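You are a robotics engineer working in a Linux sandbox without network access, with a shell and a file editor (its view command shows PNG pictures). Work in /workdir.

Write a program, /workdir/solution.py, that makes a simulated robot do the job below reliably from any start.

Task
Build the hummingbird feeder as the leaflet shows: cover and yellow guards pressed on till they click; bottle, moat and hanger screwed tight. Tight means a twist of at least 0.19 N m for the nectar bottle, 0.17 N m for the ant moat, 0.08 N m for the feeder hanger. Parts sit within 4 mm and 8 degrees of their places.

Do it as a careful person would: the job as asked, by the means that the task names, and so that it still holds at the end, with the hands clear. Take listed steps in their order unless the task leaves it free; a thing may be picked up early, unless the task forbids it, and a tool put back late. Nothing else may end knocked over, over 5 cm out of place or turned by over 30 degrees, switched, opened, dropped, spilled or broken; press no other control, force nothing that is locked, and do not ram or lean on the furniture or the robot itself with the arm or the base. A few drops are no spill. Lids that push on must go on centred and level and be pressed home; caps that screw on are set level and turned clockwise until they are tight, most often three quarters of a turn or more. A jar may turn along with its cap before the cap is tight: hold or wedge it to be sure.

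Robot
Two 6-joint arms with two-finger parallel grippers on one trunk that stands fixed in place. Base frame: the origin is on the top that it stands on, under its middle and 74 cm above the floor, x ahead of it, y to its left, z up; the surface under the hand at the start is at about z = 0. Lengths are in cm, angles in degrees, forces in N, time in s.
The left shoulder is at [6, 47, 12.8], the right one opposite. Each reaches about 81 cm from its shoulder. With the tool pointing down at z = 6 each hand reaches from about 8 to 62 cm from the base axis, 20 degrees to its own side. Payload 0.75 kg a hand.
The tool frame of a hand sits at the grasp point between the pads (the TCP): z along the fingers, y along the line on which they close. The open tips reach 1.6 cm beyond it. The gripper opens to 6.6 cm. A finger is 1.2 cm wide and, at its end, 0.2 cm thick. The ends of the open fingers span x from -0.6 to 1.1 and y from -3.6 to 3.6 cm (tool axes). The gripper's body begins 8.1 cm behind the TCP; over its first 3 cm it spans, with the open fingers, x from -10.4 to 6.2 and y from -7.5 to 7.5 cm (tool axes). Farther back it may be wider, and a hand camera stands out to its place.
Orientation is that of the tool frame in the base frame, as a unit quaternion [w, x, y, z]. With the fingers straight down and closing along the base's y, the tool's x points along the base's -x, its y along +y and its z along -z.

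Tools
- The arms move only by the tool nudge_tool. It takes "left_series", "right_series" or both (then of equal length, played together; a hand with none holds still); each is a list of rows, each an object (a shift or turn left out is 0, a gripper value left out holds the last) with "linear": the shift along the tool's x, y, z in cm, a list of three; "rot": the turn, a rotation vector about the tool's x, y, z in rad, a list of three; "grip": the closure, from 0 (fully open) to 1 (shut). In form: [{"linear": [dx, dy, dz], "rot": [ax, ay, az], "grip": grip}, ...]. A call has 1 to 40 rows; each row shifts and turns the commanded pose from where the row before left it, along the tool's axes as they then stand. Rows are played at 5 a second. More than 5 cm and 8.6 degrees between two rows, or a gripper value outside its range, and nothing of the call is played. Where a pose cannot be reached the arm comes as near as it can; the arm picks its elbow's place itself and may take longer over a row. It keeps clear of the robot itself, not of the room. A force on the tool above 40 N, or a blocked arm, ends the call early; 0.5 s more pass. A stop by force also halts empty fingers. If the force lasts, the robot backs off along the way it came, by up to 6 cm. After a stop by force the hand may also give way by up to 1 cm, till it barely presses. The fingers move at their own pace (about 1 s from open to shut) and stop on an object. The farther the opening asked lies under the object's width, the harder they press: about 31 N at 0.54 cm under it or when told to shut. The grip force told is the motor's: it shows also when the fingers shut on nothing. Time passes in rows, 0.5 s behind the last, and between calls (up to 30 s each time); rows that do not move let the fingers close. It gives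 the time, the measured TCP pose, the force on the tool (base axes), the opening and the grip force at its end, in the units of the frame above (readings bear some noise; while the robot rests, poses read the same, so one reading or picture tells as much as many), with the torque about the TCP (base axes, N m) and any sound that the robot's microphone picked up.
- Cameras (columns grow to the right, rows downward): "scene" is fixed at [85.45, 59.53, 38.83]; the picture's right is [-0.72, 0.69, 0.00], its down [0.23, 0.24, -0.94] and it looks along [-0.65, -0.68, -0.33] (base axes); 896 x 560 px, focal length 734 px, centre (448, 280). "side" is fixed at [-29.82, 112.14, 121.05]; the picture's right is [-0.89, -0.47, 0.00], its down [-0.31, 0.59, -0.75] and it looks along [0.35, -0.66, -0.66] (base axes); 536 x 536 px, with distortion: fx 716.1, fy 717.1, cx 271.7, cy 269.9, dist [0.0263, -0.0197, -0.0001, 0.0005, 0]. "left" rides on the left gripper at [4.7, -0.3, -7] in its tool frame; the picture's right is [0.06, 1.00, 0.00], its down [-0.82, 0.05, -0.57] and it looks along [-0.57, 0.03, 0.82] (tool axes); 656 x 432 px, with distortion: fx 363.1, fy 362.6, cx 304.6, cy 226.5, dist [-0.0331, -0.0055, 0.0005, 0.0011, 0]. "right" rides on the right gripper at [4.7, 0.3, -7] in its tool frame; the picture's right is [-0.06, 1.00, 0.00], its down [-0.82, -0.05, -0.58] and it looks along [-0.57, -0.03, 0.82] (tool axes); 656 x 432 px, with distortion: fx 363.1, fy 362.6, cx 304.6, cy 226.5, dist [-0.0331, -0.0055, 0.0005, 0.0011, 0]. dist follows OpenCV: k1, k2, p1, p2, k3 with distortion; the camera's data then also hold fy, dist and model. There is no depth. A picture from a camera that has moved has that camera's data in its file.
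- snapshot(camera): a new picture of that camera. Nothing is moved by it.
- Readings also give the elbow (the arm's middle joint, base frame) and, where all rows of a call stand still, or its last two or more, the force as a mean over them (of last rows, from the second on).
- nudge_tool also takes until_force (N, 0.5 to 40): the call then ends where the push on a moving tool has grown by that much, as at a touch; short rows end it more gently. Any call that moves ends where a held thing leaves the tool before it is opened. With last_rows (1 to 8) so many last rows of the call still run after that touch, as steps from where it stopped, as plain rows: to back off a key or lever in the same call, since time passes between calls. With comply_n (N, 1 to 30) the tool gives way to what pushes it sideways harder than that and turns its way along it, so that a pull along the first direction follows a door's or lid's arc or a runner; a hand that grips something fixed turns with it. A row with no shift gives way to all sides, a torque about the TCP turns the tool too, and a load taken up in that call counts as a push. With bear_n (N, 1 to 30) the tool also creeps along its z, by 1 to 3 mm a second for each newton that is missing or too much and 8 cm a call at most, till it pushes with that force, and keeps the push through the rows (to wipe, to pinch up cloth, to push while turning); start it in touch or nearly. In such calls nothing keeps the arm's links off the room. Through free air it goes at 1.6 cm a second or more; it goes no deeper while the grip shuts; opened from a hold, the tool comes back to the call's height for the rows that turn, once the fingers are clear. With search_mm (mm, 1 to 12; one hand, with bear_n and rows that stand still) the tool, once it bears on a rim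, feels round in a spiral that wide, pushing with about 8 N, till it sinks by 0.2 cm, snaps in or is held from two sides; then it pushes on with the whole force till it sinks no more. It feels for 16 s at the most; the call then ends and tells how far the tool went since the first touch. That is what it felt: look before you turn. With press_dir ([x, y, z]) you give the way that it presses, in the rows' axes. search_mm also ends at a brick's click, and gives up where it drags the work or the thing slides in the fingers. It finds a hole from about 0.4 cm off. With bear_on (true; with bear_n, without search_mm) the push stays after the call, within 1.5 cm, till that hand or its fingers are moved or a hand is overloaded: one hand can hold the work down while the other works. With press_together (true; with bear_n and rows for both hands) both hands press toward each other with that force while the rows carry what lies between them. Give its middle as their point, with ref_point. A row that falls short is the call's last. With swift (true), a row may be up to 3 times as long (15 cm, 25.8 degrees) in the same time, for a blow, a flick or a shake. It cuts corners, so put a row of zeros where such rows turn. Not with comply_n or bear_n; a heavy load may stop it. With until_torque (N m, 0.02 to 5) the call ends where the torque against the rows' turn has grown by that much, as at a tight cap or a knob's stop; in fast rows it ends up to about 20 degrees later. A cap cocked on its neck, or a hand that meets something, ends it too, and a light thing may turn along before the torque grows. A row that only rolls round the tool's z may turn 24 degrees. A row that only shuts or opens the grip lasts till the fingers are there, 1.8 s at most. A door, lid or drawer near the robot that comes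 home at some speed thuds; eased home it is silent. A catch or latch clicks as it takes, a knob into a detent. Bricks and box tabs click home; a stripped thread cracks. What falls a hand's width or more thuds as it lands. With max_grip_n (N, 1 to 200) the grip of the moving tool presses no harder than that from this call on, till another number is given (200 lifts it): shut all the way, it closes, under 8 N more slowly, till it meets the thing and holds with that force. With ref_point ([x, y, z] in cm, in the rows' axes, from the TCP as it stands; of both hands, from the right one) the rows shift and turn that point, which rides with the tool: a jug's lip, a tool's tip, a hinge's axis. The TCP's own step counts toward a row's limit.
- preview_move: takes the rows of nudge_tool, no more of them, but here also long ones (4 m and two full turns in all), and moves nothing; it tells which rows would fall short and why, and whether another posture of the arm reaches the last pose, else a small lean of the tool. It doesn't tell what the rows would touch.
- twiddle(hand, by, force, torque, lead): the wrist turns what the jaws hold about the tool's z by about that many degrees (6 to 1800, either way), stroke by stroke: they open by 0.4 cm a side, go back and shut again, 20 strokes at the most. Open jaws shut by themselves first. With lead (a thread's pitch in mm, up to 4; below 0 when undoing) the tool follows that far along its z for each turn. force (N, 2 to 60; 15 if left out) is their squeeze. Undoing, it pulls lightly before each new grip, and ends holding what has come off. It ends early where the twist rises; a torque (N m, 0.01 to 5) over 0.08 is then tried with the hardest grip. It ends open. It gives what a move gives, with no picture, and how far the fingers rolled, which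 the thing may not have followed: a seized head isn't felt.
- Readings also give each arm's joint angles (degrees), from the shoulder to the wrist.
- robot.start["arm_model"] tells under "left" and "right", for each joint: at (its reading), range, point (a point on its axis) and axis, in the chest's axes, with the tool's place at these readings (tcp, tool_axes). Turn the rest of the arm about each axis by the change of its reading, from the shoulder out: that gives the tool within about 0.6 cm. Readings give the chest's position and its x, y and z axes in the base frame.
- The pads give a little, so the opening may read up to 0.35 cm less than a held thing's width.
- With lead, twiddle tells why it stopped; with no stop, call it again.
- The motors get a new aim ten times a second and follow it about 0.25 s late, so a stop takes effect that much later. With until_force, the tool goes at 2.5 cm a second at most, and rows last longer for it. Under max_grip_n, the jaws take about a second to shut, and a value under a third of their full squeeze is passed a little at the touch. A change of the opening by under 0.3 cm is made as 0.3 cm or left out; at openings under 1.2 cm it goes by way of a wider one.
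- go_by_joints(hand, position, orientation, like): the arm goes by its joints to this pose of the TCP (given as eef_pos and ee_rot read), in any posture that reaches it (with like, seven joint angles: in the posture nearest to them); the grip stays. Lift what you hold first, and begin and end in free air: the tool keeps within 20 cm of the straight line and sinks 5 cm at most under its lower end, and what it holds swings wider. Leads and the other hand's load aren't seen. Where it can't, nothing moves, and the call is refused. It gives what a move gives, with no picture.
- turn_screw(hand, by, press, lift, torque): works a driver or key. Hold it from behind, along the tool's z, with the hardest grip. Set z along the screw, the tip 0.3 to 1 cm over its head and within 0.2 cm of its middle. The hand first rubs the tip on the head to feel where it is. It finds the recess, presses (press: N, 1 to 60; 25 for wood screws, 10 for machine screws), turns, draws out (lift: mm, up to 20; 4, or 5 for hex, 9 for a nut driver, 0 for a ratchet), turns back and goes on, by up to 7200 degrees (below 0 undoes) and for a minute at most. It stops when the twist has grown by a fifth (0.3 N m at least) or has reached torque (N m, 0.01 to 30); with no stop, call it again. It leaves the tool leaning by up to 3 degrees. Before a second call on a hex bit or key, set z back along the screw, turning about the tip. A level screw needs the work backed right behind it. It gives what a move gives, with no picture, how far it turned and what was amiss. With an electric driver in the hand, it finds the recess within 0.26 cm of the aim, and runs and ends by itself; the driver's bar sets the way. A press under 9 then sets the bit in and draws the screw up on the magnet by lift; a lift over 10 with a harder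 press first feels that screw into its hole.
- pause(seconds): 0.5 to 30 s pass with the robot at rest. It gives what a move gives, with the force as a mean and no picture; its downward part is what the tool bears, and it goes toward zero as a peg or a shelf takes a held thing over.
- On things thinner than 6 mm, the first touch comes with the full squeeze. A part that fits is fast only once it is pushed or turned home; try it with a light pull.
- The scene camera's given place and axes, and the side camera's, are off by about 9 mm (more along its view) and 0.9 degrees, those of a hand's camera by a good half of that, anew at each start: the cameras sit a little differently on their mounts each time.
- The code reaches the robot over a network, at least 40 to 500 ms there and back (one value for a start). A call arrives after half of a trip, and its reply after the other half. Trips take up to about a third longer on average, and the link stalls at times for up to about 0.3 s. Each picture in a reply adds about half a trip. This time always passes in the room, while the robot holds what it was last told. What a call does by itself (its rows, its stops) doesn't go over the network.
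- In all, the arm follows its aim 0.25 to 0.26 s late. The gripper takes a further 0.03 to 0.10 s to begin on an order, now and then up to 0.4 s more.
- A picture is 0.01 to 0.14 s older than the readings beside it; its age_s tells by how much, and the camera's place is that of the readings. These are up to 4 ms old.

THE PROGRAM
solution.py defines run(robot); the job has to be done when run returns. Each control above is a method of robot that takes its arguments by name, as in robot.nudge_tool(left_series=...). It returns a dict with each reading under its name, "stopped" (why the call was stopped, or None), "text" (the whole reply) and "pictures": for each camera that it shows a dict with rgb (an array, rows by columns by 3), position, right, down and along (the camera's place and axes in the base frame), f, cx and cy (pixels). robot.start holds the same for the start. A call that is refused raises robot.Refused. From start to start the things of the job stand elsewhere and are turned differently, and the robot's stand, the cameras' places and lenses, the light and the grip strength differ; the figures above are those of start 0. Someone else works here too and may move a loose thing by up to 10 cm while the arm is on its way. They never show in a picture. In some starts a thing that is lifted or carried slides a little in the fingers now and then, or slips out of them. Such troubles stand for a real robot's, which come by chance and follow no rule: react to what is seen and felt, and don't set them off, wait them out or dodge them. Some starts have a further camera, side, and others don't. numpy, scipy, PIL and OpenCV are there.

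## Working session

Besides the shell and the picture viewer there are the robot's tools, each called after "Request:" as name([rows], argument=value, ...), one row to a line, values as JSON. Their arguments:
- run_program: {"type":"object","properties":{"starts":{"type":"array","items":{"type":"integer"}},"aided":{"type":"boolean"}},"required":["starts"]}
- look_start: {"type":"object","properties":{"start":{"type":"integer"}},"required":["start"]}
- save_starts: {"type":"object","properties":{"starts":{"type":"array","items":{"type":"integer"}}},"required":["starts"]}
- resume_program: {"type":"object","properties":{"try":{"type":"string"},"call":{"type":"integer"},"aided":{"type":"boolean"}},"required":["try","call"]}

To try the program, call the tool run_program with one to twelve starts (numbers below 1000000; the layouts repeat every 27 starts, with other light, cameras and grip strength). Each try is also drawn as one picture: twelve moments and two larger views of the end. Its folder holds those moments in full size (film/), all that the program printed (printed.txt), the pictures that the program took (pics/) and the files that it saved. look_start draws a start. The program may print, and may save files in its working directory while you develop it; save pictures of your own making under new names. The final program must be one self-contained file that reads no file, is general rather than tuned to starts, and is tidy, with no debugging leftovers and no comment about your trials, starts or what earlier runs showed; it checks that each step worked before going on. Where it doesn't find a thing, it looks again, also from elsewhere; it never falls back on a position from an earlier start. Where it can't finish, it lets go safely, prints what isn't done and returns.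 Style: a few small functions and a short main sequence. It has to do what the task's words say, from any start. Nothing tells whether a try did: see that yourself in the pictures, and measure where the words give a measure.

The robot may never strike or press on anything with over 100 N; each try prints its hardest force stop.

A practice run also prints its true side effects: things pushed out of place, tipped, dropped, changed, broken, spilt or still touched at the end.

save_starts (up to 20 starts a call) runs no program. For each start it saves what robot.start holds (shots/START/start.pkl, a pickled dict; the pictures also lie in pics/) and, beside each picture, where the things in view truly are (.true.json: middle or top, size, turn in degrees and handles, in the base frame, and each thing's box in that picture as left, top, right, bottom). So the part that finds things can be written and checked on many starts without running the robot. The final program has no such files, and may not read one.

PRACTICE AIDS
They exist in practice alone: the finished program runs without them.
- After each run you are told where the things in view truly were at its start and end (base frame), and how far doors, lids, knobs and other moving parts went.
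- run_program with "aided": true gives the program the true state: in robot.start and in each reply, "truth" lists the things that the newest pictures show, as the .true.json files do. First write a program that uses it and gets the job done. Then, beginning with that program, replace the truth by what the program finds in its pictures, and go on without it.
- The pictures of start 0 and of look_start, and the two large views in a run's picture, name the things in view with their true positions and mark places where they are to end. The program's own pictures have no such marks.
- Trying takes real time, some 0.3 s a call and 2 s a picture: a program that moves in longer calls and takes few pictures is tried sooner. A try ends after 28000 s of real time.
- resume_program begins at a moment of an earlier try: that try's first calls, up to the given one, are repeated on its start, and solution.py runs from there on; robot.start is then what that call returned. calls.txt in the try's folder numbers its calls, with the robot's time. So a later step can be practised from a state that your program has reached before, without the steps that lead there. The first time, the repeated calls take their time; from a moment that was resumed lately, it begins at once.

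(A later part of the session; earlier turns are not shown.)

```bash
cd /workdir; ls; wc -l src/*; cmp solution.py built_036.py && echo same; cat /tmp/ed.py
```

```text
built_036.py
dev
pics
runs
shots
solution.py
src
src_032
src_033
src_035
start0
tools
view
  340 src/a_core.py
   97 src/b_shapes.py
   98 src/c_view.py
   87 src/d_calib.py
   34 src/e_tour.py
   74 src/f_fit.py
   65 src/g_parts.py
  190 src/h_find.py
  219 src/i_bench.py
  101 src/j_plan.py
  129 src/k_hands.py
  209 src/l_build.py
   57 src/z_main.py
 1700 total
same
def sub(f,a,b,n=1):
    p='/workdir/src/'+f; s=open(p).read(); assert s.count(a)>=1 and (n==0 or s.count(a)==n),(f,a,s.count(a)); open(p,'w').write(s.replace(a,b))
def between(f,a,z,b):
    p='/workdir/src/'+f; s=open(p).read(); i=s.index(a); j=s.index(z,i) if z else len(s); open(p,'w').write(s[:i]+b+s[j:])
```

```bash
cd /workdir; sed -n 1,420p solution.py
```

```text
"""Builds the hummingbird feeder.

The hand cameras look over the table, and the arms are calibrated on its grain. Each part is then found by fitting
its shape to the outlines of its colour, taken, eased onto its seat, pressed till it clicks or screwed till it is
tight, and looked at again. After any trouble the hands are cleared and the whole table is looked over anew.
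"""
import re
from contextlib import suppress
from functools import cached_property, lru_cache

import cv2
import numpy as np
from scipy.optimize import least_squares
from scipy.spatial import cKDTree
from scipy.spatial.distance import cdist
from scipy.spatial.transform import Rotation

cv2.setNumThreads(1)
X, Y, Z = np.eye(3)


class Trouble(Exception):
    """A step did not work out."""


TROUBLES = (Trouble, ValueError, cv2.error)     # the last two come from pictures that show too little to work with


# ---------------------------------------------------------------- frames (4 x 4, cm, degrees)

def turn(axis, degrees):
    """Frame(s) turned about an axis through the origin."""
    return spin(np.multiply.outer(degrees, axis))


def spin(vector):
    """Frame(s) turned by a rotation vector."""
    vector = np.asarray(vector, float)
    T = np.zeros(vector.shape[:-1] + (4, 4))
    T[..., :3, :3] = Rotation.from_rotvec(vector.reshape(-1, 3), degrees=True).as_matrix().reshape(vector.shape + (3,))
    T[..., 3, 3] = 1
    return T


def shift(vector):
    vector = np.asarray(vector, float)
    T = np.zeros(vector.shape[:-1] + (4, 4)) + np.eye(4)
    T[..., :3, 3] = vector
    return T


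def frame(six):
    """Frame from a shift and a rotation vector."""
    return shift(six[..., :3]) @ spin(six[..., 3:])


def six_of(T):
    return np.r_[T[:3, 3], Rotation.from_matrix(T[:3, :3]).as_rotvec(degrees=True)]


def inv(T):
    return np.linalg.inv(T)


def carry(T, points):
    """Points taken from frame T to the frame that T is given in."""
    return points @ np.swapaxes(T[..., :3, :3], -1, -2) + T[..., None, :3, 3]


def blend(A, B, parts):
    """Frames on the straight way from A to B."""
    parts = np.asarray(parts, float)[:, None]
    return shift(parts * (B[:3, 3] - A[:3, 3])) @ A @ spin(parts * six_of(inv(A) @ B)[3:])


def shares(A, B, cm, degrees):
    """Shares of the way from frame A to B, at steps no longer than these."""
    way = six_of(inv(A) @ B)
    count = int(max(length(way[:3]) / cm, length(way[3:]) / degrees)) + 1
    return np.arange(1, count + 1) / count


def length(v):
    return np.linalg.norm(v, axis=-1)


def unit(v):
    return v / length(v)[..., None]


def wrap(angle, period=360.0):
    return (angle + period / 2) % period - period / 2


def azimuth(v):
    return np.degrees(np.arctan2(v[..., 1], v[..., 0]))


def tilt_of(T):
    """Angle between a frame's z and the vertical."""
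    return np.degrees(np.arccos(np.clip(T[..., 2, 2], -1, 1)))


TOOL_DOWN = turn(Y, 180)


# ---------------------------------------------------------------- arms

UPPER_ARM, FOREARM, HAND = np.array([6.0, 0.0, 30.0]), 30.0, 20.0
JOINTS = [0, 1, 3, 4, 5, 6]
FULL_GAP = 6.6
SOFTNESS = np.array([0.16, 0.16, 0.16, 0.5, 0.5, 0.5])      # degrees that each joint gives per N m


def links(q):
    """Elbow, wrist and tool frames, from the shoulder, at joint angles q."""
    q = np.moveaxis(q, -1, 0)
    elbow = turn(Z, q[0]) @ turn(Y, q[1]) @ shift(UPPER_ARM) @ turn(Y, q[2])
    wrist = elbow @ shift(FOREARM * Z) @ turn(Z, q[3]) @ turn(Y, q[4])
    return elbow, wrist, wrist @ turn(Z, q[5]) @ shift(HAND * Z)


def angles_for(T):
    """Joint angles for tool frame(s) T, given from the shoulder; NaN out of reach."""
    w = T[..., :3, 3] - HAND * T[..., :3, 2]
    upper, rake = length(UPPER_ARM), np.arctan2(UPPER_ARM[0], UPPER_ARM[2])
    cos_bend = (length(w) ** 2 - upper ** 2 - FOREARM ** 2) / (2 * upper * FOREARM)
    bend = np.arccos(np.clip(cos_bend, -1, 1))
    lift = np.arctan2(length(w[..., :2]), w[..., 2]) - np.arctan2(FOREARM * np.sin(bend), upper + FOREARM * np.cos(bend))
    M = turn(Y, -np.degrees(lift + bend)) @ turn(Z, -azimuth(w)) @ T
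    side = np.where(M[..., 0, 2] < 0, -1, 1)
    q = np.stack([np.arctan2(w[..., 1], w[..., 0]), lift - rake, bend + rake,
                  np.arctan2(side * M[..., 1, 2], side * M[..., 0, 2]), side * np.arccos(np.clip(M[..., 2, 2], -1, 1)),
                  np.arctan2(side * M[..., 2, 1], -side * M[..., 2, 0])], -1)
    return np.where(np.abs(cos_bend)[..., None] < 1, np.degrees(q), np.nan)


def command_for(q, heading):
    """The command that brings the soft joints to q against the arm's weight and their friction, moving by `heading`."""
    elbow, wrist, tool = links(q)
    out = turn(Z, q[..., 0])[..., :3, 0]
    hand = tool[..., :3, 3] - 11 * tool[..., :3, 2] - 0.8 * tool[..., :3, 0]
    e, w, h = [(p * out).sum(-1) for p in (elbow[..., :3, 3], wrist[..., :3, 3], hand)]
    at_elbow = 0.037 * (w - e) + 0.083 * (h - e)
    at_shoulder = at_elbow + 0.196 * e
    at_wrist = 0.083 * np.cross(hand - wrist[..., :3, 3], wrist[..., :3, 1])[..., 2]
    none = np.zeros_like(e)
    torque = np.stack([none, at_shoulder, at_elbow, none, at_wrist, none], -1)
    friction = [0.2, 0.12, 0.12, 0.12, 0.12, 0.25] + 0.07 * np.abs(torque)
    return q - SOFTNESS * torque + friction * np.tanh(heading / 0.1)


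def row_for(step):
    return {"linear": step[:3].tolist(), "rot": np.radians(step[3:]).tolist()}


class Arm:
    """One arm. Its frames are true ones: readings and commands pass through its calibration."""

    def __init__(self, robot, name, reading):
        self.robot, self.name, self.reading = robot, name, reading
        self.other = None               # the other arm
        model = robot.start["arm_model"][name]
        self.side = 1 if name == "left" else -1
        self.signs = np.array([-self.side, 1, 1, -self.side, 1, -self.side])
        self.limits = np.array(model["range"])[JOINTS]
        self.shoulder = shift(np.add(model["point"][1], robot.start["chest position"]))
        self.errors = np.zeros(18)      # joint offsets, camera mount, shoulder place
        self.cast = np.ones(3)          # colour gains of its camera
        self.sent = None                # the joint angles last commanded
        self.held = None                # the part in its fingers
        self.hold = None                # that part's frame, from the tool
        self.width = None               # the fingers' gap when they gripped it
        self.gripped = None             # the view and that frame at the time
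        self.barred = []                # postures that were refused
        self.clicks = 0                 # how many were heard during its moves

    def read(self, key):
        return np.array(self.reading[f"{self.name}_{key}"], float)

    def call(self, tool, **arguments):
        reply = getattr(self.robot, tool)(**arguments)
        self.reading.update(reply)
        if reply["stopped"]:            # this leaves both arms commanded to where they stand
            for arm in (self, self.other):
                arm.sent = command_for(arm.joints(), 0)
        self.clicks += any(line.startswith("heard") and ("snap" in line or "click" in line) for line in reply["text"].splitlines())
        return reply

    def joints(self):
        return self.read("joint angles")[JOINTS] * self.signs

    def tool_at(self, q, errors=None):
        errors = self.errors if errors is None else errors
        return self.shoulder @ frame(errors[12:]) @ links(q + errors[:6])[2]

    def body(self, q, hand):
        """Middles and radii of balls that cover the forearm and the hand."""
        forearm = self.shoulder @ links(q + self.errors[:6])[0]
        points = np.concatenate([carry(forearm, FOREARM_BALLS[:, :3]), carry(self.tool_at(q), hand[:, :3])], -2)
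        return points, np.r_[FOREARM_BALLS[:, 3], hand[:, 3]]

    def correction(self, q, errors=None):
        """What takes a frame read at joint angles q to the true one."""
        return self.tool_at(q, errors) @ inv(self.shoulder @ links(q)[2])

    def pose(self):
        T = shift(self.read("eef_pos"))
        T[:3, :3] = Rotation.from_quat(np.roll(self.read("ee_rot"), -1)).as_matrix()
        return self.correction(self.joints()) @ T

    def solve(self, T, margin=3.0):
        """Joint readings that put the tool at frame(s) T; NaN where there are none."""
        q = angles_for(inv(self.shoulder @ frame(self.errors[12:])) @ T) - self.errors[:6]
        q[..., 5] = wrap(q[..., 5])
        fits = (q > self.limits[:, 0] + margin) & (q < self.limits[:, 1] - margin)
        return np.where(fits.all(-1, keepdims=True) & (q[..., 2:3] > 18 + 3 * margin), q, np.nan)

    def awkwardness(self, q):
        """A price for postures near the limits of the arm; endless where there is none."""
        _, _, elbow, roll, wrist, hand = np.moveaxis(q, -1, 0)
        over = [(50 - elbow) / 20, (elbow - 130) / 20, (elbow + wrist - 210) / 10, (30 - np.abs(wrist)) / 8, np.abs(roll) / 110,
                np.abs(hand) / 400, (np.abs(hand) - 130) / 25, *[5 - length(q - barred) / 6 for barred in self.barred]]
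        return np.nan_to_num((np.maximum(over, 0) ** 2).sum(0), nan=np.inf)

    def levers(self, point):
        """How far a point that rides with the tool goes for a degree of each joint."""
        q = self.joints()
        return (carry(self.tool_at(q + 0.1 * np.eye(6)), point[None])[:, 0] - carry(self.tool_at(q), point[None])) / 0.1

    def went(self, reply, sent):
        """Notes where a move has left the command, and checks that it ran to its end with nothing lost."""
        if reply["stopped"]:
            raise Trouble(reply["stopped"])
        self.sent = sent
        if any(float(cm) > 0.3 for cm in re.findall(r"short by ([\d.]+) cm", reply["text"])):
            self.sent = command_for(self.joints(), 0)
            self.barred.append(self.joints())
            raise Trouble(f"the {self.name} arm falls short")
        if self.held and not self.holds():
            raise Trouble(f"the {self.held.kind.name} has slipped in the fingers")

    def holds(self):
        return abs(self.gap() - self.width) < 0.25 + 0.15 * self.gap()

    def swing(self, q, halvings=3):
        """Goes through free air by the joints; in shorter legs if the whole way is refused."""
        sent = command_for(q, q - self.joints())
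        goal = self.shoulder @ links(sent)[2]
        quat = np.roll(Rotation.from_matrix(goal[:3, :3]).as_quat(), 1)
        try:
            reply = self.call("go_by_joints", hand=self.name, position=goal[:3, 3].tolist(), orientation=quat.tolist(),
                              like=np.insert(q * self.signs, 2, 0).tolist())
        except self.robot.Refused:
            self.barred.append(q)
            if not halvings:
                raise Trouble(f"the {self.name} arm cannot go there") from None
            self.swing((self.joints() + q) / 2, halvings - 1)
            self.swing(q, halvings - 1)
            self.barred.pop()
        else:
            self.went(reply, sent)

    def play(self, rows, **options):
        try:
            return self.call("nudge_tool", **{self.name + "_series": rows}, **options)
        except self.robot.Refused as refusal:
            raise Trouble(f"a move was refused ({refusal})") from None

    def rows(self, commands):
        """The rows that take the command through these joint angles."""
        frames = [links(self.sent)[2]]
        for T in links(np.array(commands))[2]:
            frames += list(blend(frames[-1], T, shares(frames[-1], T, 4.5, 8)))
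        return [row_for(six_of(inv(a) @ b)) for a, b in zip(frames, frames[1:])]

    def reaches(self, T):
        """Whether the tool can be at frame T without meeting the robot's own body."""
        q, before = self.solve(T @ shift(np.outer([0, -1], Z)), margin=0)
        if np.isnan(q - before).any():
            return False
        step = six_of(inv(links(self.sent)[2]) @ links(command_for(q, q - before))[2])
        return "no clear posture" not in self.robot.preview_move(**{self.name + "_series": [row_for(step)]})["text"]

    def send(self, commands, rest=0):
        """Plays a row for each joint command, and then `rest` rows that stand still."""
        rows = self.rows(commands) + [{"linear": [0, 0, 0]}] * rest
        for first in range(0, len(rows), 40):
            self.went(self.play(rows[first:first + 40]), commands[-1])

    def line(self, T, pace=1.5):
        """Moves the tool straight to frame T, by `pace` cm a row."""
        here = self.pose()
        qs = self.solve(blend(here, T, np.r_[0, shares(here, T, pace, 5)]), margin=0)
        if not (np.abs(np.diff(qs, axis=0)) < 30).all():
            raise Trouble(f"the {self.name} arm cannot go straight there")
        self.send(command_for(qs[1:], qs[1:] - qs[np.maximum(np.arange(1, len(qs)) - 5, 0)]))

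    def line_up(self, T, point):
        """Goes to frame T, so that a point of the tool is right there. Returns the shift of the aim that this took."""
        bias = np.zeros(3)
        for _ in range(4):
            self.line(shift(bias) @ T)
            off = (carry(T, point[None]) - carry(self.pose(), point[None]))[0]
            bias += 0.4 * off
            if length(off[:2]) < 0.1:
                break
        return shift(bias)

    def bear(self, newtons, point):
        """Presses a point of the tool down by about so much more. Returns the force felt."""
        give = -SOFTNESS * newtons * np.degrees(self.levers(point)[:, 2]) / 100
        self.send(self.sent + np.outer([0.5, 1], give), rest=2)
        return self.read("mean force")[2]

    def roll(self, degrees, pace, **options):
        """Rolls the hand about its axis by `pace` degrees a row. Returns whether a rising twist ended that."""
        count = int(np.ceil(abs(degrees) / pace))
        reply = self.play([{"rot": [0, 0, np.radians(degrees / count)]}] * count, **options)
        if "torque" in (reply["stopped"] or ""):
            return True
        self.went(reply, self.sent + np.eye(6)[5] * degrees)
        return False

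    def grip(self, gap=0.0, **options):
        """Opens or shuts the fingers to a gap."""
        self.play([{"grip": float(np.clip(1 - gap / FULL_GAP, 0, 1))}], **options)

    def open(self, gap=FULL_GAP):
        """Brings the fingers to a gap, if they are empty and not there yet."""
        if not self.held and abs(self.gap() - gap) > 0.3:
            self.grip(gap)

    def gap(self):
        return float(self.read("finger_gap"))

    def look(self):
        self.call("pause", seconds=0.5)
        return View(self.robot.snapshot(camera=self.name)["pictures"][self.name], self)

    def leaning(self, point, lean=0.0, yaw=0.0, bank=0.0):
        """The tool pointing down at a point, leaning away from the shoulder; mirrored between the arms."""
        out = azimuth(np.asarray(point) - self.shoulder[:3, 3])
        return (shift(point) @ turn(Z, out) @ turn(Y, -lean) @ turn(X, self.side * bank)
                @ turn(Z, self.side * yaw) @ TOOL_DOWN)


# ---------------------------------------------------------------- shapes

def tube(inner, outer, bottom, top, edge=0.0, at=np.eye(4)):
    """A tube with rounded edges about the z of frame `at`; a solid one if `inner` is 0."""
    return inv(at), (inner or -outer, outer, bottom, top, edge)


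def around(count, radius, first=0.0):
    return turn(Z, first + 360 / count * np.arange(count)) @ shift(radius * X)


def box_points(low, high, step):
    """Points that fill a box."""
    axes = [np.linspace(a, b, int(np.ceil((b - a) / step)) + 1) for a, b in zip(low, high)]
    return np.stack(np.meshgrid(*axes, indexing="ij"), -1).reshape(-1, 3)


class Shape:
    """A solid made of tubes."""

    def __init__(self, *tubes):
        self.frames, self.sizes = [np.array(column, np.float32) for column in zip(*tubes)]
        self.skin = np.vstack([carry(inv(T), around(24, radius)[:, :3, 3] + z * Z) for T, (_, r, low, high, e) in tubes
                               for radius, z in ((r - e, low), (r, low + e), (r, high - e), (r - e, high))])
        self.low, self.high = self.skin.min(0), self.skin.max(0)
        self.middle = Z * (self.low + self.high) / 2
        self.radius = length(self.skin - self.middle).max()

    def distance(self, points):
        """How far points lie outside of it."""
        flat = points.reshape(-1, 3).T.astype(np.float32)
        x, y, z = np.moveaxis(self.frames[:, :3, :3] @ flat + self.frames[:, :3, 3:], 1, 0)
        inner, outer, bottom, top, edge = self.sizes.T[..., None]
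        r = np.sqrt(x * x + y * y)
        a, b = np.maximum(inner - r, r - outer) + edge, np.maximum(bottom - z, z - top) + edge
        d = np.sqrt(np.maximum(a, 0) ** 2 + np.maximum(b, 0) ** 2) + np.minimum(np.maximum(a, b), 0) - edge
        return d.min(0).reshape(points.shape[:-1])

    @cached_property
    def inside(self):
        """An even spread of points within it."""
        points = box_points(self.low, self.high, self.radius / 24)
        points = points[self.distance(points) < -0.08]
        return points[np.random.default_rng(0).permutation(len(points))[:250]]

    def graze(self, eyes, rays, reach):
        """Where rays come nearest to it or cut deepest into it, and its distance there."""
        ends = (np.array([self.low - reach, self.high + reach])[:, None] - eyes) / (rays + 1e-9)
        near, far = ends.min(0).max(-1), ends.max(0).min(-1)
        best, span = (near + far) / 2, np.abs(far - near) / 2
        for count in (21, 7, 5):
            t = best[:, None] + span[:, None] * np.linspace(-1, 1, count)
            d = self.distance(eyes[:, None] + t[..., None] * rays[:, None])
            best, span = t[np.arange(len(t)), d.argmin(1)], span * 2 / (count - 1)
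        return eyes + best[:, None] * rays, d.min(1)

    def slope(self, points, step=0.08):
        steps = step * np.eye(3)
        return self.distance(points[:, None] + steps) - self.distance(points[:, None] - steps)


class Box:
    def __init__(self, low, high):
        self.low, self.high = np.array(low), np.array(high)

    def distance(self, points):
        out = np.maximum(self.low - points, points - self.high)
        return length(np.maximum(out, 0)) + np.minimum(out.max(-1), 0)


# A finger's sections in the tool frame, from the tip back: z, least and most x, least and most y beyond the gap.
FINGER = np.array([[1.6, -0.2, 0.9, 0.0, 0.25], [-4.9, -2.0, 2.9, 0.5, 3.3], [-7.5, -1.5, 2.7, 0.6, 3.3]])
```

```bash
cd /workdir; sed -n 420,850p solution.py
```

```text
def finger_corners(gap, side):
    return np.array([(x, side * (gap / 2 + y), row[0]) for row in FINGER for x in row[1:3] for y in row[3:]])


def balls(points, radius):
    return np.c_[points, np.broadcast_to(radius, len(points))]


PALM = np.vstack([balls(box_points((-3, -7.5, -10.5), (3, 7.5, -7.8), 2.2), 0.7),
                  balls(box_points((3, -1.2, -9.8), (6.2, 1.2, -6.8), 2.2), 0.7),
                  balls(box_points((-10.6, -2.3, -13.8), (-5, 2.3, -9.2), 2.4), 0.7),
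                  balls(np.outer([-13, -17, -21], Z), 5.0)])
FOREARM_BALLS = balls(np.outer(np.linspace(0, FOREARM, 6), Z), 5.0)


def hand_balls(gap):
    """Balls (x, y, z, radius) that cover the hand, in the tool frame."""
    found = [PALM]
    for z in (1.6, 1.2, 0.7, 0, -0.9, -1.9, -2.9, -3.9, -4.9, -6.3):
        x0, x1, y0, y1 = [np.interp(-z, -FINGER[:, 0], column) for column in FINGER.T[1:]]
        points = [(x, side * (gap / 2 + y), z) for x in np.linspace(x0, x1, 3) for y in (y0, y1) for side in (-1, 1)]
        found.append(balls(points, min(0.3, 0.2 - z / 10)))
    return np.vstack(found)


# ---------------------------------------------------------------- pictures

class View:
    """A hand camera's picture, with the place it was truly taken from."""

    def __init__(self, picture, arm):
        self.arm, self.q, self.gap, self.rgb = arm, arm.joints(), arm.read("finger_gap"), picture["rgb"]
        self.K = np.array([[picture["f"], 0, picture["cx"]], [0, picture.get("fy", picture["f"]), picture["cy"]], [0, 0, 1]])
        self.dist = np.array(picture.get("dist", np.zeros(5)), float)
        self.told = shift(picture["position"])
        self.told[:3, :3] = Rotation.from_matrix(np.c_[picture["right"], picture["down"], picture["along"]]).as_matrix()
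        self.known_edges = {}
        self.locate()

    def place(self, errors):
        return self.arm.correction(self.q, errors) @ self.told @ frame(errors[6:12])

    def locate(self):
        self.T = self.place(self.arm.errors)
        self.eye = self.T[:3, 3]

    def pixels(self, points):
        c = ((points - self.eye) @ self.T[:3, :3]).astype(np.float32)
        depth = np.maximum(c[..., 2], 0.1)
        x, y = c[..., 0] / depth, c[..., 1] / depth
        r2 = np.minimum(x * x + y * y, 2.0)
        k1, k2, p1, p2, k3 = self.dist.tolist()
        (fx, _, cx), (_, fy, cy), _ = self.K.tolist()
        gain = 1 + r2 * (k1 + r2 * (k2 + r2 * k3)) + 2 * np.clip(p1 * y + p2 * x, -0.01, 0.01)
        return np.stack([fx * (x * gain + p2 * r2) + cx, fy * (y * gain + p1 * r2) + cy], -1).clip(-5e3, 5e3)

    def rays(self, pixels):
        flat = cv2.undistortPoints(np.asarray(pixels, float).reshape(-1, 1, 2), self.K, self.dist)[:, 0]
        return unit(np.c_[flat, np.ones(len(flat))]) @ self.T[:3, :3].T

    def sample(self, image, points):
        """An image's values where a list or a grid of points is seen."""
        pixels = self.pixels(points).reshape(len(points), -1, 2)
        values = [cv2.remap(image, rows, None, cv2.INTER_LINEAR) for rows in np.array_split(pixels, len(points) // 30000 + 1)]
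        return np.vstack(values).reshape(points.shape[:-1] + image.shape[2:])

    def wood(self):
        rgb = cv2.GaussianBlur(self.rgb, (0, 0), 1.0).astype(np.float32) + 1
        a, b = np.log(rgb[..., 0] / rgb[..., 1]), np.log(rgb[..., 1] / rgb[..., 2])
        mask = (rgb[..., 1] > 45) & (a > 0.05) & (a < 0.42) & (b > 0.18) & (b < 0.85)
        return cv2.erode(mask.astype(np.uint8), np.ones((7, 7), np.uint8))

    @cached_property
    def clear(self):
        """1 where the hand's own fingers are not in the way."""
        mask = np.ones(self.rgb.shape[:2], np.uint8)
        for side in (-1, 1):
            corners = self.pixels(carry(self.arm.tool_at(self.q), finger_corners(self.gap, side)))
            cv2.fillConvexPoly(mask, cv2.convexHull(corners.astype(np.int32)), 0)
        return cv2.erode(mask, np.ones((9, 9), np.uint8), borderValue=0)

    @cached_property
    def colours(self):
        """For each colour, how much of it the pixels have; 128 is where it begins."""
        r, g, b = cv2.split(cv2.GaussianBlur(self.rgb.astype(np.float32), (0, 0), 0.6) * self.arm.cast.astype(np.float32))
        red = (r - g - np.abs(g - b)) / (np.abs(r - np.minimum(g, b)) + 25)
        white = np.minimum(b, g) / (np.maximum(r, g) + 12)
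        milky = cv2.morphologyEx(white, cv2.MORPH_CLOSE, np.ones((7, 7), np.uint8))
        flush = cv2.GaussianBlur((r - g) / (r + g + 20), (0, 0), 0.6)
        stripe = cv2.morphologyEx(flush, cv2.MORPH_TOPHAT, np.ones((9, 9), np.uint8)) * (milky > 0.58) - 0.03
        levels = {"red": red - 0.36, "yellow": (np.minimum(g, r) - b) / (g + b + 20) - 0.3 * np.maximum(red, 0) - 0.43,
                  "green": (g - np.maximum(r, b)) / (g + r + 20) - 0.05, "white": white - 0.66, "milky": milky - 0.63,
                  "stripe": 3 * stripe, "striped": cv2.blur(np.float32(stripe > 0), (25, 25)) - 0.08,
                  "board": cv2.blur(red, (5, 5))}
        return {name: np.clip(128 + 250 * level, 0, 255).astype(np.uint8) for name, level in levels.items()}

    def edges(self, colour):
        """Rays along the outlines of a colour."""
        if colour not in self.known_edges:
            level, found = self.colours[colour] - 127.5, [(0, 0)]
            for a, b, step in ((level[:, :-1], level[:, 1:], (1, 0)), (level[:-1], level[1:], (0, 1))):
                i, j = np.nonzero((a * b < 0) & (self.clear[:a.shape[0], :a.shape[1]] > 0))
                found.append(np.c_[j, i] + (a[i, j] / (a[i, j] - b[i, j]))[:, None] * step)
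            self.known_edges[colour] = self.rays(np.vstack(found))
        return self.known_edges[colour]

    def creases(self):
        """An image of all sharp changes in the picture: their directions as vectors of twice the angle, 0 elsewhere."""
        tone = np.uint8(110 * np.log(cv2.GaussianBlur(self.rgb, (0, 0), 1.4) / 30 + 1))
        x, y = [cv2.Sobel(tone, cv2.CV_32F, *order) for order in ((1, 0), (0, 1))]
        sharp = (cv2.Canny(tone, 10, 20, L2gradient=True) > 0) * self.clear
        ways = np.dstack([(x * x - y * y).sum(-1), (2 * x * y).sum(-1)])
        return ways * (sharp / (length(ways) + 800))[..., None]

    def share(self, colour, points):
        """How many of the points are in sight, and how many of them show the colour."""
        seen = self.sample(self.clear, points) > 0
        return seen, seen & (self.sample(self.colours[colour], points) > 127)


def table_grid(corner, size, step, height=0.0):
    x, y = np.meshgrid(corner[0] + step * np.arange(size[0]), corner[1] + step * np.arange(size[1]), indexing="ij")
    return np.stack([x, y, np.full(x.shape, height)], -1).astype(np.float32)


# ---------------------------------------------------------------- calibration on the table's grain

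ERROR_SPREAD = np.array([2, 1, 1, 3, 2, 3, .5, .5, 1.2, .5, .5, .5, .2, .2, .2, .4, .4, .1])


def grain_spots(view, step=0.1, half=9):
    """Specks of the wood grain: their places on the table, their looks, and their rays in the camera."""
    corner = view.eye[:2] + 10 * view.T[:2, 2] - 25
    grid = table_grid(corner, (500, 500), step)
    grey = view.sample(np.log(cv2.cvtColor(view.rgb, cv2.COLOR_RGB2GRAY).astype(np.float32) + 8), grid)
    mask = view.sample(view.wood(), grid).astype(np.float32) * (length(grid - view.eye) ** 2 < 65 * view.eye[2])
    mask = mask.astype(np.float32)

    def smooth(sigma):
        return cv2.GaussianBlur(grey * mask, (0, 0), sigma) / (cv2.GaussianBlur(mask, (0, 0), sigma) + 1e-4)

    grain = (smooth(1.0) - smooth(4.0)) * mask
    soft = cv2.GaussianBlur(grain, (0, 0), 1.0)
    xx, yy, xy = [cv2.Sobel(soft, -1, *order) for order in ((2, 0), (0, 2), (1, 1))]
    peak = xx * yy - xy * xy
    found = (peak == cv2.dilate(peak, np.ones((5, 5)))) & (peak > np.maximum(0.13 * (xx + yy) ** 2, 1e-5))
    found &= (cv2.blur(mask, (2 * half + 1,) * 2) > 0.9) & (cv2.erode(mask, np.ones((9, 9))) > 0)
    i, j = np.nonzero(found[half:-half, half:-half]) + np.array([[half], [half]])
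    around = np.arange(-half, half + 1, 2)
    looks = (grain - cv2.blur(grain, (21, 1)))[i[:, None, None] + around[:, None], j[:, None, None] + around]
    looks = looks.reshape(len(i), len(around) ** 2)
    finer = [0.5 * (a - b) / (a + b - 2 * peak[i, j] - 1e-12)
             for a, b in ((peak[i - 1, j], peak[i + 1, j]), (peak[i, j - 1], peak[i, j + 1]))]
    spots = grid[i, j] + step * np.c_[finer[0], finer[1], np.zeros(len(i))]
    return spots[:, :2], unit(looks - looks.mean(1, keepdims=True)), (spots - view.eye) @ view.T[:3, :3]


def same_spots(a, b, reach):
    """Rays to the specks that two views share."""
    if min(len(a[0]), len(b[0])) < 12:
        return None
    a, b = [[column[cKDTree(other[0]).query(own[0])[0] < reach] for column in own] for own, other in ((a, b), (b, a))]
    if min(len(a[0]), len(b[0])) < 12:
        return None
    likeness = np.where(cdist(a[0], b[0]) < reach, a[1] @ b[1].T, -1)
    j = likeness.argmax(1)
    i = np.flatnonzero((likeness.max(1) > 0.6) & (likeness.argmax(0)[j] == np.arange(len(j))))
    if len(i) < 12:
        return None
    agree = cv2.findHomography(a[0][i], b[0][j[i]], cv2.RANSAC, 0.15)[1]
    i = i[agree.ravel() > 0] if agree is not None else i[:0]
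    if len(i) < 12:
        return None
    i = i[np.linspace(0, len(i) - 1, min(len(i), 80)).astype(int)]
    return a[2][i], b[2][j[i]]


def calibrate(arms, views, reach):
    """Fits the arms' errors so that all views agree on where the grain lies. Returns the misfit in pixels."""
    spots = [grain_spots(view) for view in views]
    pairs = [(m, n, same_spots(spots[m], spots[n], reach)) for m in range(len(views)) for n in range(m)]
    pairs = [pair for pair in pairs if pair[2]]
    if len(pairs) < len(views):
        return np.inf
    first, second = [np.concatenate([[pair[k]] * len(pair[2][0]) for pair in pairs]) for k in (0, 1)]
    rays_a, rays_b = [np.vstack([pair[2][k] for pair in pairs]) for k in (0, 1)]
    spread = np.tile(ERROR_SPREAD, 2)

    def misfit(x):
        T = np.array([view.place(x.reshape(2, -1)[arms.index(view.arm)]) for view in views])
        ray = np.einsum("nij,nj->ni", T[first, :3, :3], rays_a)
        spot = T[first, :3, 3] - ray * (T[first, 2, 3] / ray[:, 2])[:, None]
        seen = np.einsum("nji,nj->ni", T[second, :3, :3], spot - T[second, :3, 3])
        return views[0].K[0, 0] * (seen[:, :2] / seen[:, 2:] - rays_b[:, :2] / rays_b[:, 2:])

    def residuals(x):
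        off = misfit(x)
        return np.r_[(off / (1 + length(off)[:, None] ** 2) ** 0.25).ravel(), x / spread]

    x = least_squares(residuals, np.concatenate([arm.errors for arm in arms]), x_scale=spread, max_nfev=15).x
    for arm, errors in zip(arms, x.reshape(2, -1)):
        arm.errors = errors
    for view in views:
        view.locate()
    return np.median(length(misfit(x)))


def cast_of(views):
    """Colour gains that give the table its usual colour."""
    wood = np.vstack([view.rgb[view.wood() > 0][::20] for view in views]).astype(float)
    return [1.24, 1.0, 0.67] / np.median(wood / wood[:, 1:2], axis=0)


# ---------------------------------------------------------------- looking round

# Where the left hand looks from, and the right one in mirror image: x, y, z, lean, yaw, bank.
TOUR = [(25, 41, 19, -28, -25, 0), (39, 37, 19, -8, 10, 0), (39, 20, 19, -5, 20, 0), (32, 8, 19, 5, 35, 0),
        (24, 4, 19, 10, -70, 0), (15, 19, 20, -15, -15, 0), (23, 24, 19, -22, 15, 15), (27, 16, 19, 0, 110, -20),
        (33, 8, 19, 35, 160, 0), (37, 34, 19, 10, 165, 0), (28, 22, 19, 10, -130, 15), (27, 30, 19, -5, -60, -20),
        (27, 36, 20, -10, 35, 0)]
PARK = (24, 46, 24)


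def parked(arm):
    return arm.solve(arm.leaning(np.multiply(PARK, (1, arm.side, 1))))


def tour_stops(arm, higher=0.0, turned=0.0):
    return np.array([arm.solve(arm.leaning((x, arm.side * y, z + higher), lean, yaw + turned, bank))
                     for x, y, z, lean, yaw, bank in TOUR])


def first_look(arms):
    """Looks over the table from above all that lies on it, and calibrates the arms on what they saw."""
    views = []
    arms[1].swing(parked(arms[1]))
    for attempt in range(3):
        for arm in arms:
            stops = tour_stops(arm, attempt, 20 * attempt)
            for q in stops[np.isfinite(stops).all(-1)]:
                arm.swing(q)
                views.append(arm.look())
            arm.swing(parked(arm))
            arm.cast = cast_of([view for view in views if view.arm is arm])
        if max(calibrate(arms, views, 5.0), calibrate(arms, views, 0.8)) < 1.6:
            return views
    raise Trouble("the cameras' pictures do not agree")


# ---------------------------------------------------------------- fitting shapes to pictures

def trust(view, place):
    return 1 / (1 + (length(place - view.eye) / 20) ** 2)


def rays_near(views, colour, middle, radius, most):
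    """Eyes and rays of a colour's outlines that pass through a ball, each weighted by its length of outline."""
    found = [np.zeros((0, 7))]
    for view in views:
        rays, way = view.edges(colour), middle - view.eye
        rays = rays[(length(np.cross(rays, way)) < radius) & (rays @ way > 0)]
        stride = len(rays) // most + 1
        rays, weight = rays[::stride], stride * trust(view, middle) * length(way) / view.K[0, 0] / 1.3
        found.append(np.c_[np.tile(view.eye, (len(rays), 1)), rays, np.full(len(rays), weight)])
    return np.split(np.vstack(found), [3, 6], axis=1)


def fit(kind, views, guess, spread, reach=0.6, most=200):
    """The pose near `guess` at which a part fits the outlines of its colours, and how well it does (0 to about 1).

    `spread` is how far the guess may be off, as a shift and a turn about the part's middle.
    """
    middle = middle_of(kind, guess)
    pivot = shift(middle)
    bundles = [(shape, *rays_near(views, colour, middle, kind.shape.radius + reach, most)) for colour, shape in kind.looks.items()]
    x, stiffness = np.zeros(6), np.diag(1.0 / np.square(spread))
    for width in np.geomspace(reach, 0.16, int(5 + 4 * reach)).tolist() + [0.16] * 2:
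        moved = pivot @ frame(x)
        T = moved @ inv(pivot) @ guess
        H, pull, outline = stiffness.copy(), -stiffness @ x, 0.0
        for shape, eyes, rays, weights in bundles:
            own_rays = rays @ T[:3, :3]
            points, off = shape.graze(carry(inv(T), eyes), own_rays, width)
            normal = shape.slope(points)
            normal = unit(normal - own_rays * (normal * own_rays).sum(1, keepdims=True) + 1e-9) @ T[:3, :3].T
            lever = np.radians(np.cross(carry(T, points) - moved[:3, 3], normal))
            J = np.c_[normal, lever]
            w = weights[:, 0] * np.maximum(1 - (off / width) ** 2, 0) ** 2
            H, pull, outline = H + 400 * (J.T * w) @ J, pull + 400 * J.T @ (w * off), outline + w.sum()
        x = x + np.linalg.solve(H, pull)
    T = pivot @ frame(x) @ inv(pivot) @ guess
    seen, shown = showing(kind, views, T)
    return T, shown / (seen + 0.01) * outline / (kind.outline * (seen + 0.02))


def showing(kind, views, T):
    """How much of a part at T is in sight, and how much shows its colour, summed over the views."""
    points = carry(T, kind.shape.inside)
    return sum((trust(view, T[:3, 3]) * np.mean(view.share(kind.colour, points), axis=1) for view in views), np.zeros(2))


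PAD = shift(1.15 * Z)               # the middle of the pads, in the tool frame


def slide_between(first, view, shape, hold):
    """How a shape, gripped at `hold`, has moved in the tool frame between two pictures."""
    tool, before, after = first.arm.tool_at(first.q) @ PAD, first.creases(), view.creases()
    i, j = np.nonzero(length(before) > 0.5)
    depths = length(carry(tool @ inv(PAD) @ hold, shape.middle[None]) - first.eye) + shape.radius * np.linspace(-1.1, 1.1, 70)
    points = carry(inv(tool), first.eye + first.rays(np.c_[j, i])[:, None] * depths[:, None])
    outside = shape.distance(carry(inv(hold) @ PAD, points))
    on = np.flatnonzero(outside.min(1) < 0.1)
    on = on[::len(on) // 400 + 1]
    points, ways = points[on, np.maximum(outside[on], 0.03).argmin(1)], before[i[on], j[on]]
    best = np.zeros(6)
    for blur, step, count in ((3.0, 0.15, 9), (1.5, 0.05, 4), (1.0, 0.02, 3)):
        tries = best + step * box_points([-count] * 3, [count] * 3, 1) @ [[1, 0, 0, 0, 0, 0], [0, 0, 1, 0, 0, 0], [0, 0, 0, 0, 20, 0]]
        field = cv2.GaussianBlur(after, (0, 0), blur) * 2.5 * blur
        likeness = np.einsum("tpk,pk->t", first.sample(field, carry(tool @ frame(tries), points)), ways) / max(len(on), 1)
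        pick = np.argmax(likeness - length(tries / [1, 1, 1, 1, 20, 1]) * 0.15 / blur)
        best = tries[pick]
    return PAD @ frame(best) @ inv(PAD)


# ---------------------------------------------------------------- the feeder's parts

class Kind:
    """A sort of part. Its frame lies under its middle, with z up as it stands in the finished feeder."""

    def __init__(self, name, looks, outline, period, rests, stops, grips, count=1):
        self.name, self.count = name, count
        self.looks = looks              # the shape that each of its colours has
        self.colour, self.shape = next(iter(looks.items()))
        self.outline = outline          # about how long its outlines are
        self.period = period            # the turn after which it looks the same; 0 if it is round
        self.rests = rests              # the tilts at which it can lie
        self.stops = stops              # the tilts at which it may be put down on its way
        self.grips = grips              # where the pads can go, best first: distance from the axis, height, width


BASIN = Kind("basin", {"red": Shape(tube(0, 6.5, 0, 0.65, 0.2), tube(5.4, 5.7, 0, 3.0, 0.1))}, 38, 0, [0], [0], [(5.55, 2.2, 0.3)])
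RING = Kind("perch ring", {"green": Shape(
    tube(5.83, 6.34, 0, 1.5, 0.08), tube(8.0, 8.59, 0.47, 1.03, 0.26),
    *[tube(0, 0.22, -1, 1, 0, at @ shift(0.75 * Z) @ turn(Y, 90)) for at in around(4, 7.2)])},
    100, 90, [0], [0], [(6.08, 1.25, 0.5), (8.3, 0.75, 0.55)])
NOZZLES = around(4, 5.02, 45)
COVER = Kind("cover", {"red": Shape(
    tube(0, 6.79, 0.47, 1.12, 0.18), tube(0, 5.3, 0, 1), tube(1.28, 1.9, 1, 3.0),
    *[tube(0, 0.4, 1, 3.25, 0.3, at) for at in NOZZLES])}, 38, 90, [0], [0], [(0, 2.2, 3.8)])
FLOWER = Kind("flower", {"white": Shape(
    tube(0.46, 0.85, 0, 1.15, 0.05), *[tube(0, 0.62, 1.05, 1.55, 0.08, at) for at in around(6, 1.08)])},
    11, 60, [0, 49, 180], [0, 49, 75], [(0, 1.15, 3.3), (0, 1.35, 3.3), (0, 0.35, 1.7)], 4)
GUARD = Kind("bee guard", {"yellow": Shape(tube(0, 0.76, 0, 1.25, 0.05), tube(0, 0.76, 0.3, 1.6, 0.5))},
             5.5, 0, [0, 90, 180], [0, 90, 105], [(0, 1.1, 1.55), (0, 0.45, 1.55)], 4)
STUD = Kind("bottle's stud", {"red": Shape(tube(0, 0.4, 12.2, 13.4, 0.1))}, 3.5, 0, [0], [0], [])
STRIPES = 5.07 + 1.565 * np.arange(4)
BOTTLE = Kind("nectar bottle", {
    "milky": Shape(tube(0, 2.68, 2.6, 12.05, 1.8), tube(0, 1.22, 0, 4, 0.1), tube(0, 0.05, 11, 13.4)),
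    "stripe": Shape(*[tube(2.62, 2.78, z - 0.08, z + 0.08, 0.08) for z in STRIPES]),
    **STUD.looks}, 70, 0, [0, 57, 68, 79, 90], [90], [(0, 8.0, 5.4), (0, 6.0, 5.4)])
MOAT = Kind("ant moat", {"red": Shape(tube(0, 2.61, 0, 2.7, 0.15), tube(0, 0.4, 2, 4.02, 0.1))},
            17, 0, [0, 90, 155], [0, 90], [(0, 1.6, 5.2), (0, 1.0, 5.2)])
HANGER = Kind("hanger", {"green": Shape(
    tube(0, 1.07, 0, 1.7, 0.1), tube(0.88, 1.4, -0.27, 0.27, 0.2, shift(3.03 * Z) @ turn(X, 90)))},
    17, 180, [0, 90], [0, 90], [(0, 1.0, 2.2), (0, 0.6, 2.2)])
KINDS = [BASIN, RING, COVER, FLOWER, GUARD, BOTTLE, MOAT, HANGER]
CLICKING = (COVER, GUARD)
SCREWED = {BOTTLE: 0.19, MOAT: 0.17, HANGER: 0.08}      # the twist in N m at which each is tight
# Heights over the table: where a part starts to go on, where it is left, and where it ends.
HEIGHTS = {BASIN: (0, 0, 0), RING: (3.5, 2.5, 0.7), COVER: (3.6, 2.46, 2.4), FLOWER: (5.85, 3.6, 3.6), GUARD: (6.0, 4.95, 4.8),
           BOTTLE: (5.7, 4.2, 3.6), MOAT: (17.4, 16.2, 15.9), HANGER: (20.3, 19.0, 18.7)}

POST = Shape(tube(0, 4.5, 0, 3.8), tube(0, 3.6, 0, 11.5), tube(0, 2.0, 0, 70, 0, shift(11 * Z) @ turn(Y, -9)))
PLINTH = Shape(tube(0, 10.8, -2, 6.8, 1.4), tube(0, 7.0, 0, 19))
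BOARDS = [((13, 25), Shape(*[tube(0, 0.45, 0, 1.5, 0, shift((3.5, y, 0))) for y in (-9.9, -3.3, 3.3, 9.9)])),
          ((8, 23), Shape(tube(0, 2.1, 0, 2.3, 0, shift(-7.5 * Y))))]


def middle_of(kind, T):
    return T[..., :3, :3] @ kind.shape.middle + T[..., :3, 3]


def lowest(kind, T):
    """The height of a part's lowest point."""
    return carry(T, kind.shape.skin)[..., 2].min(-1)


def standing_on(kind, T, height):
    return shift(np.multiply.outer(height - lowest(kind, T), Z)) @ T


# ---------------------------------------------------------------- finding parts

MAP_CORNER, MAP_SIZE, MAP_STEP = np.array([-2.0, -56.0]), (220, 374), 0.3


def votes(views, colour, height):
    """A map of the table: at each place, the share of the views that show a colour at that height."""
    grid = table_grid(MAP_CORNER, MAP_SIZE, MAP_STEP, height)
    seen, hits = np.zeros((2, *MAP_SIZE), np.float32)
    for view in views:
        weight = 1 / (1 + (((grid - view.eye.astype(np.float32)) ** 2).sum(-1) / 35 ** 2) ** 2)
        in_sight, coloured = view.share(colour, grid)
        seen, hits = seen + weight * in_sight, hits + weight * coloured
    return hits / (seen + 0.03)


def rectangle_in(share, size):
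    """The frame of the rectangle that stands out best in a map."""
    span = MAP_STEP * np.arange(-int(max(size) / MAP_STEP / 2) - 8, int(max(size) / MAP_STEP / 2) + 9)
    grid, found = np.stack(np.meshgrid(span, span, indexing="ij"), -1), []
    for angle in range(-20, 21):
        out = (np.abs(grid @ turn(Z, angle)[:2, :2]) - np.divide(size, 2)).max(-1)
        score = cv2.filter2D(share, -1, contrast(out < 0, (out > 0) & (out < 1.0)), borderType=cv2.BORDER_CONSTANT)
        found.append((score.max(), angle, *np.unravel_index(score.argmax(), score.shape)))
    _, angle, *cell = max(found)
    return shift([*(MAP_CORNER + MAP_STEP * np.array(cell)), 0]) @ turn(Z, angle)


def contrast(inside, outside, weight=1.0):
    return (inside / inside.sum() - weight * outside / outside.sum()).astype(np.float32)


def find_fixtures(views):
    """What stands on the table besides the parts, as (shape, frame)."""
    leaflet = rectangle_in(votes(views, "white", 0.6), (4, 42)) @ shift(-2.5 * X)
    fixtures = [(Box((0, -21.3, -25), (16, 21.3, 31)), leaflet @ turn(Y, 30)), (POST, np.eye(4))]
    fixtures += [(PLINTH, view.arm.shoulder @ shift(-view.arm.shoulder[2, 3] * Z)) for view in (views[0], views[-1])]
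    grid = table_grid(MAP_CORNER, MAP_SIZE, MAP_STEP)
```

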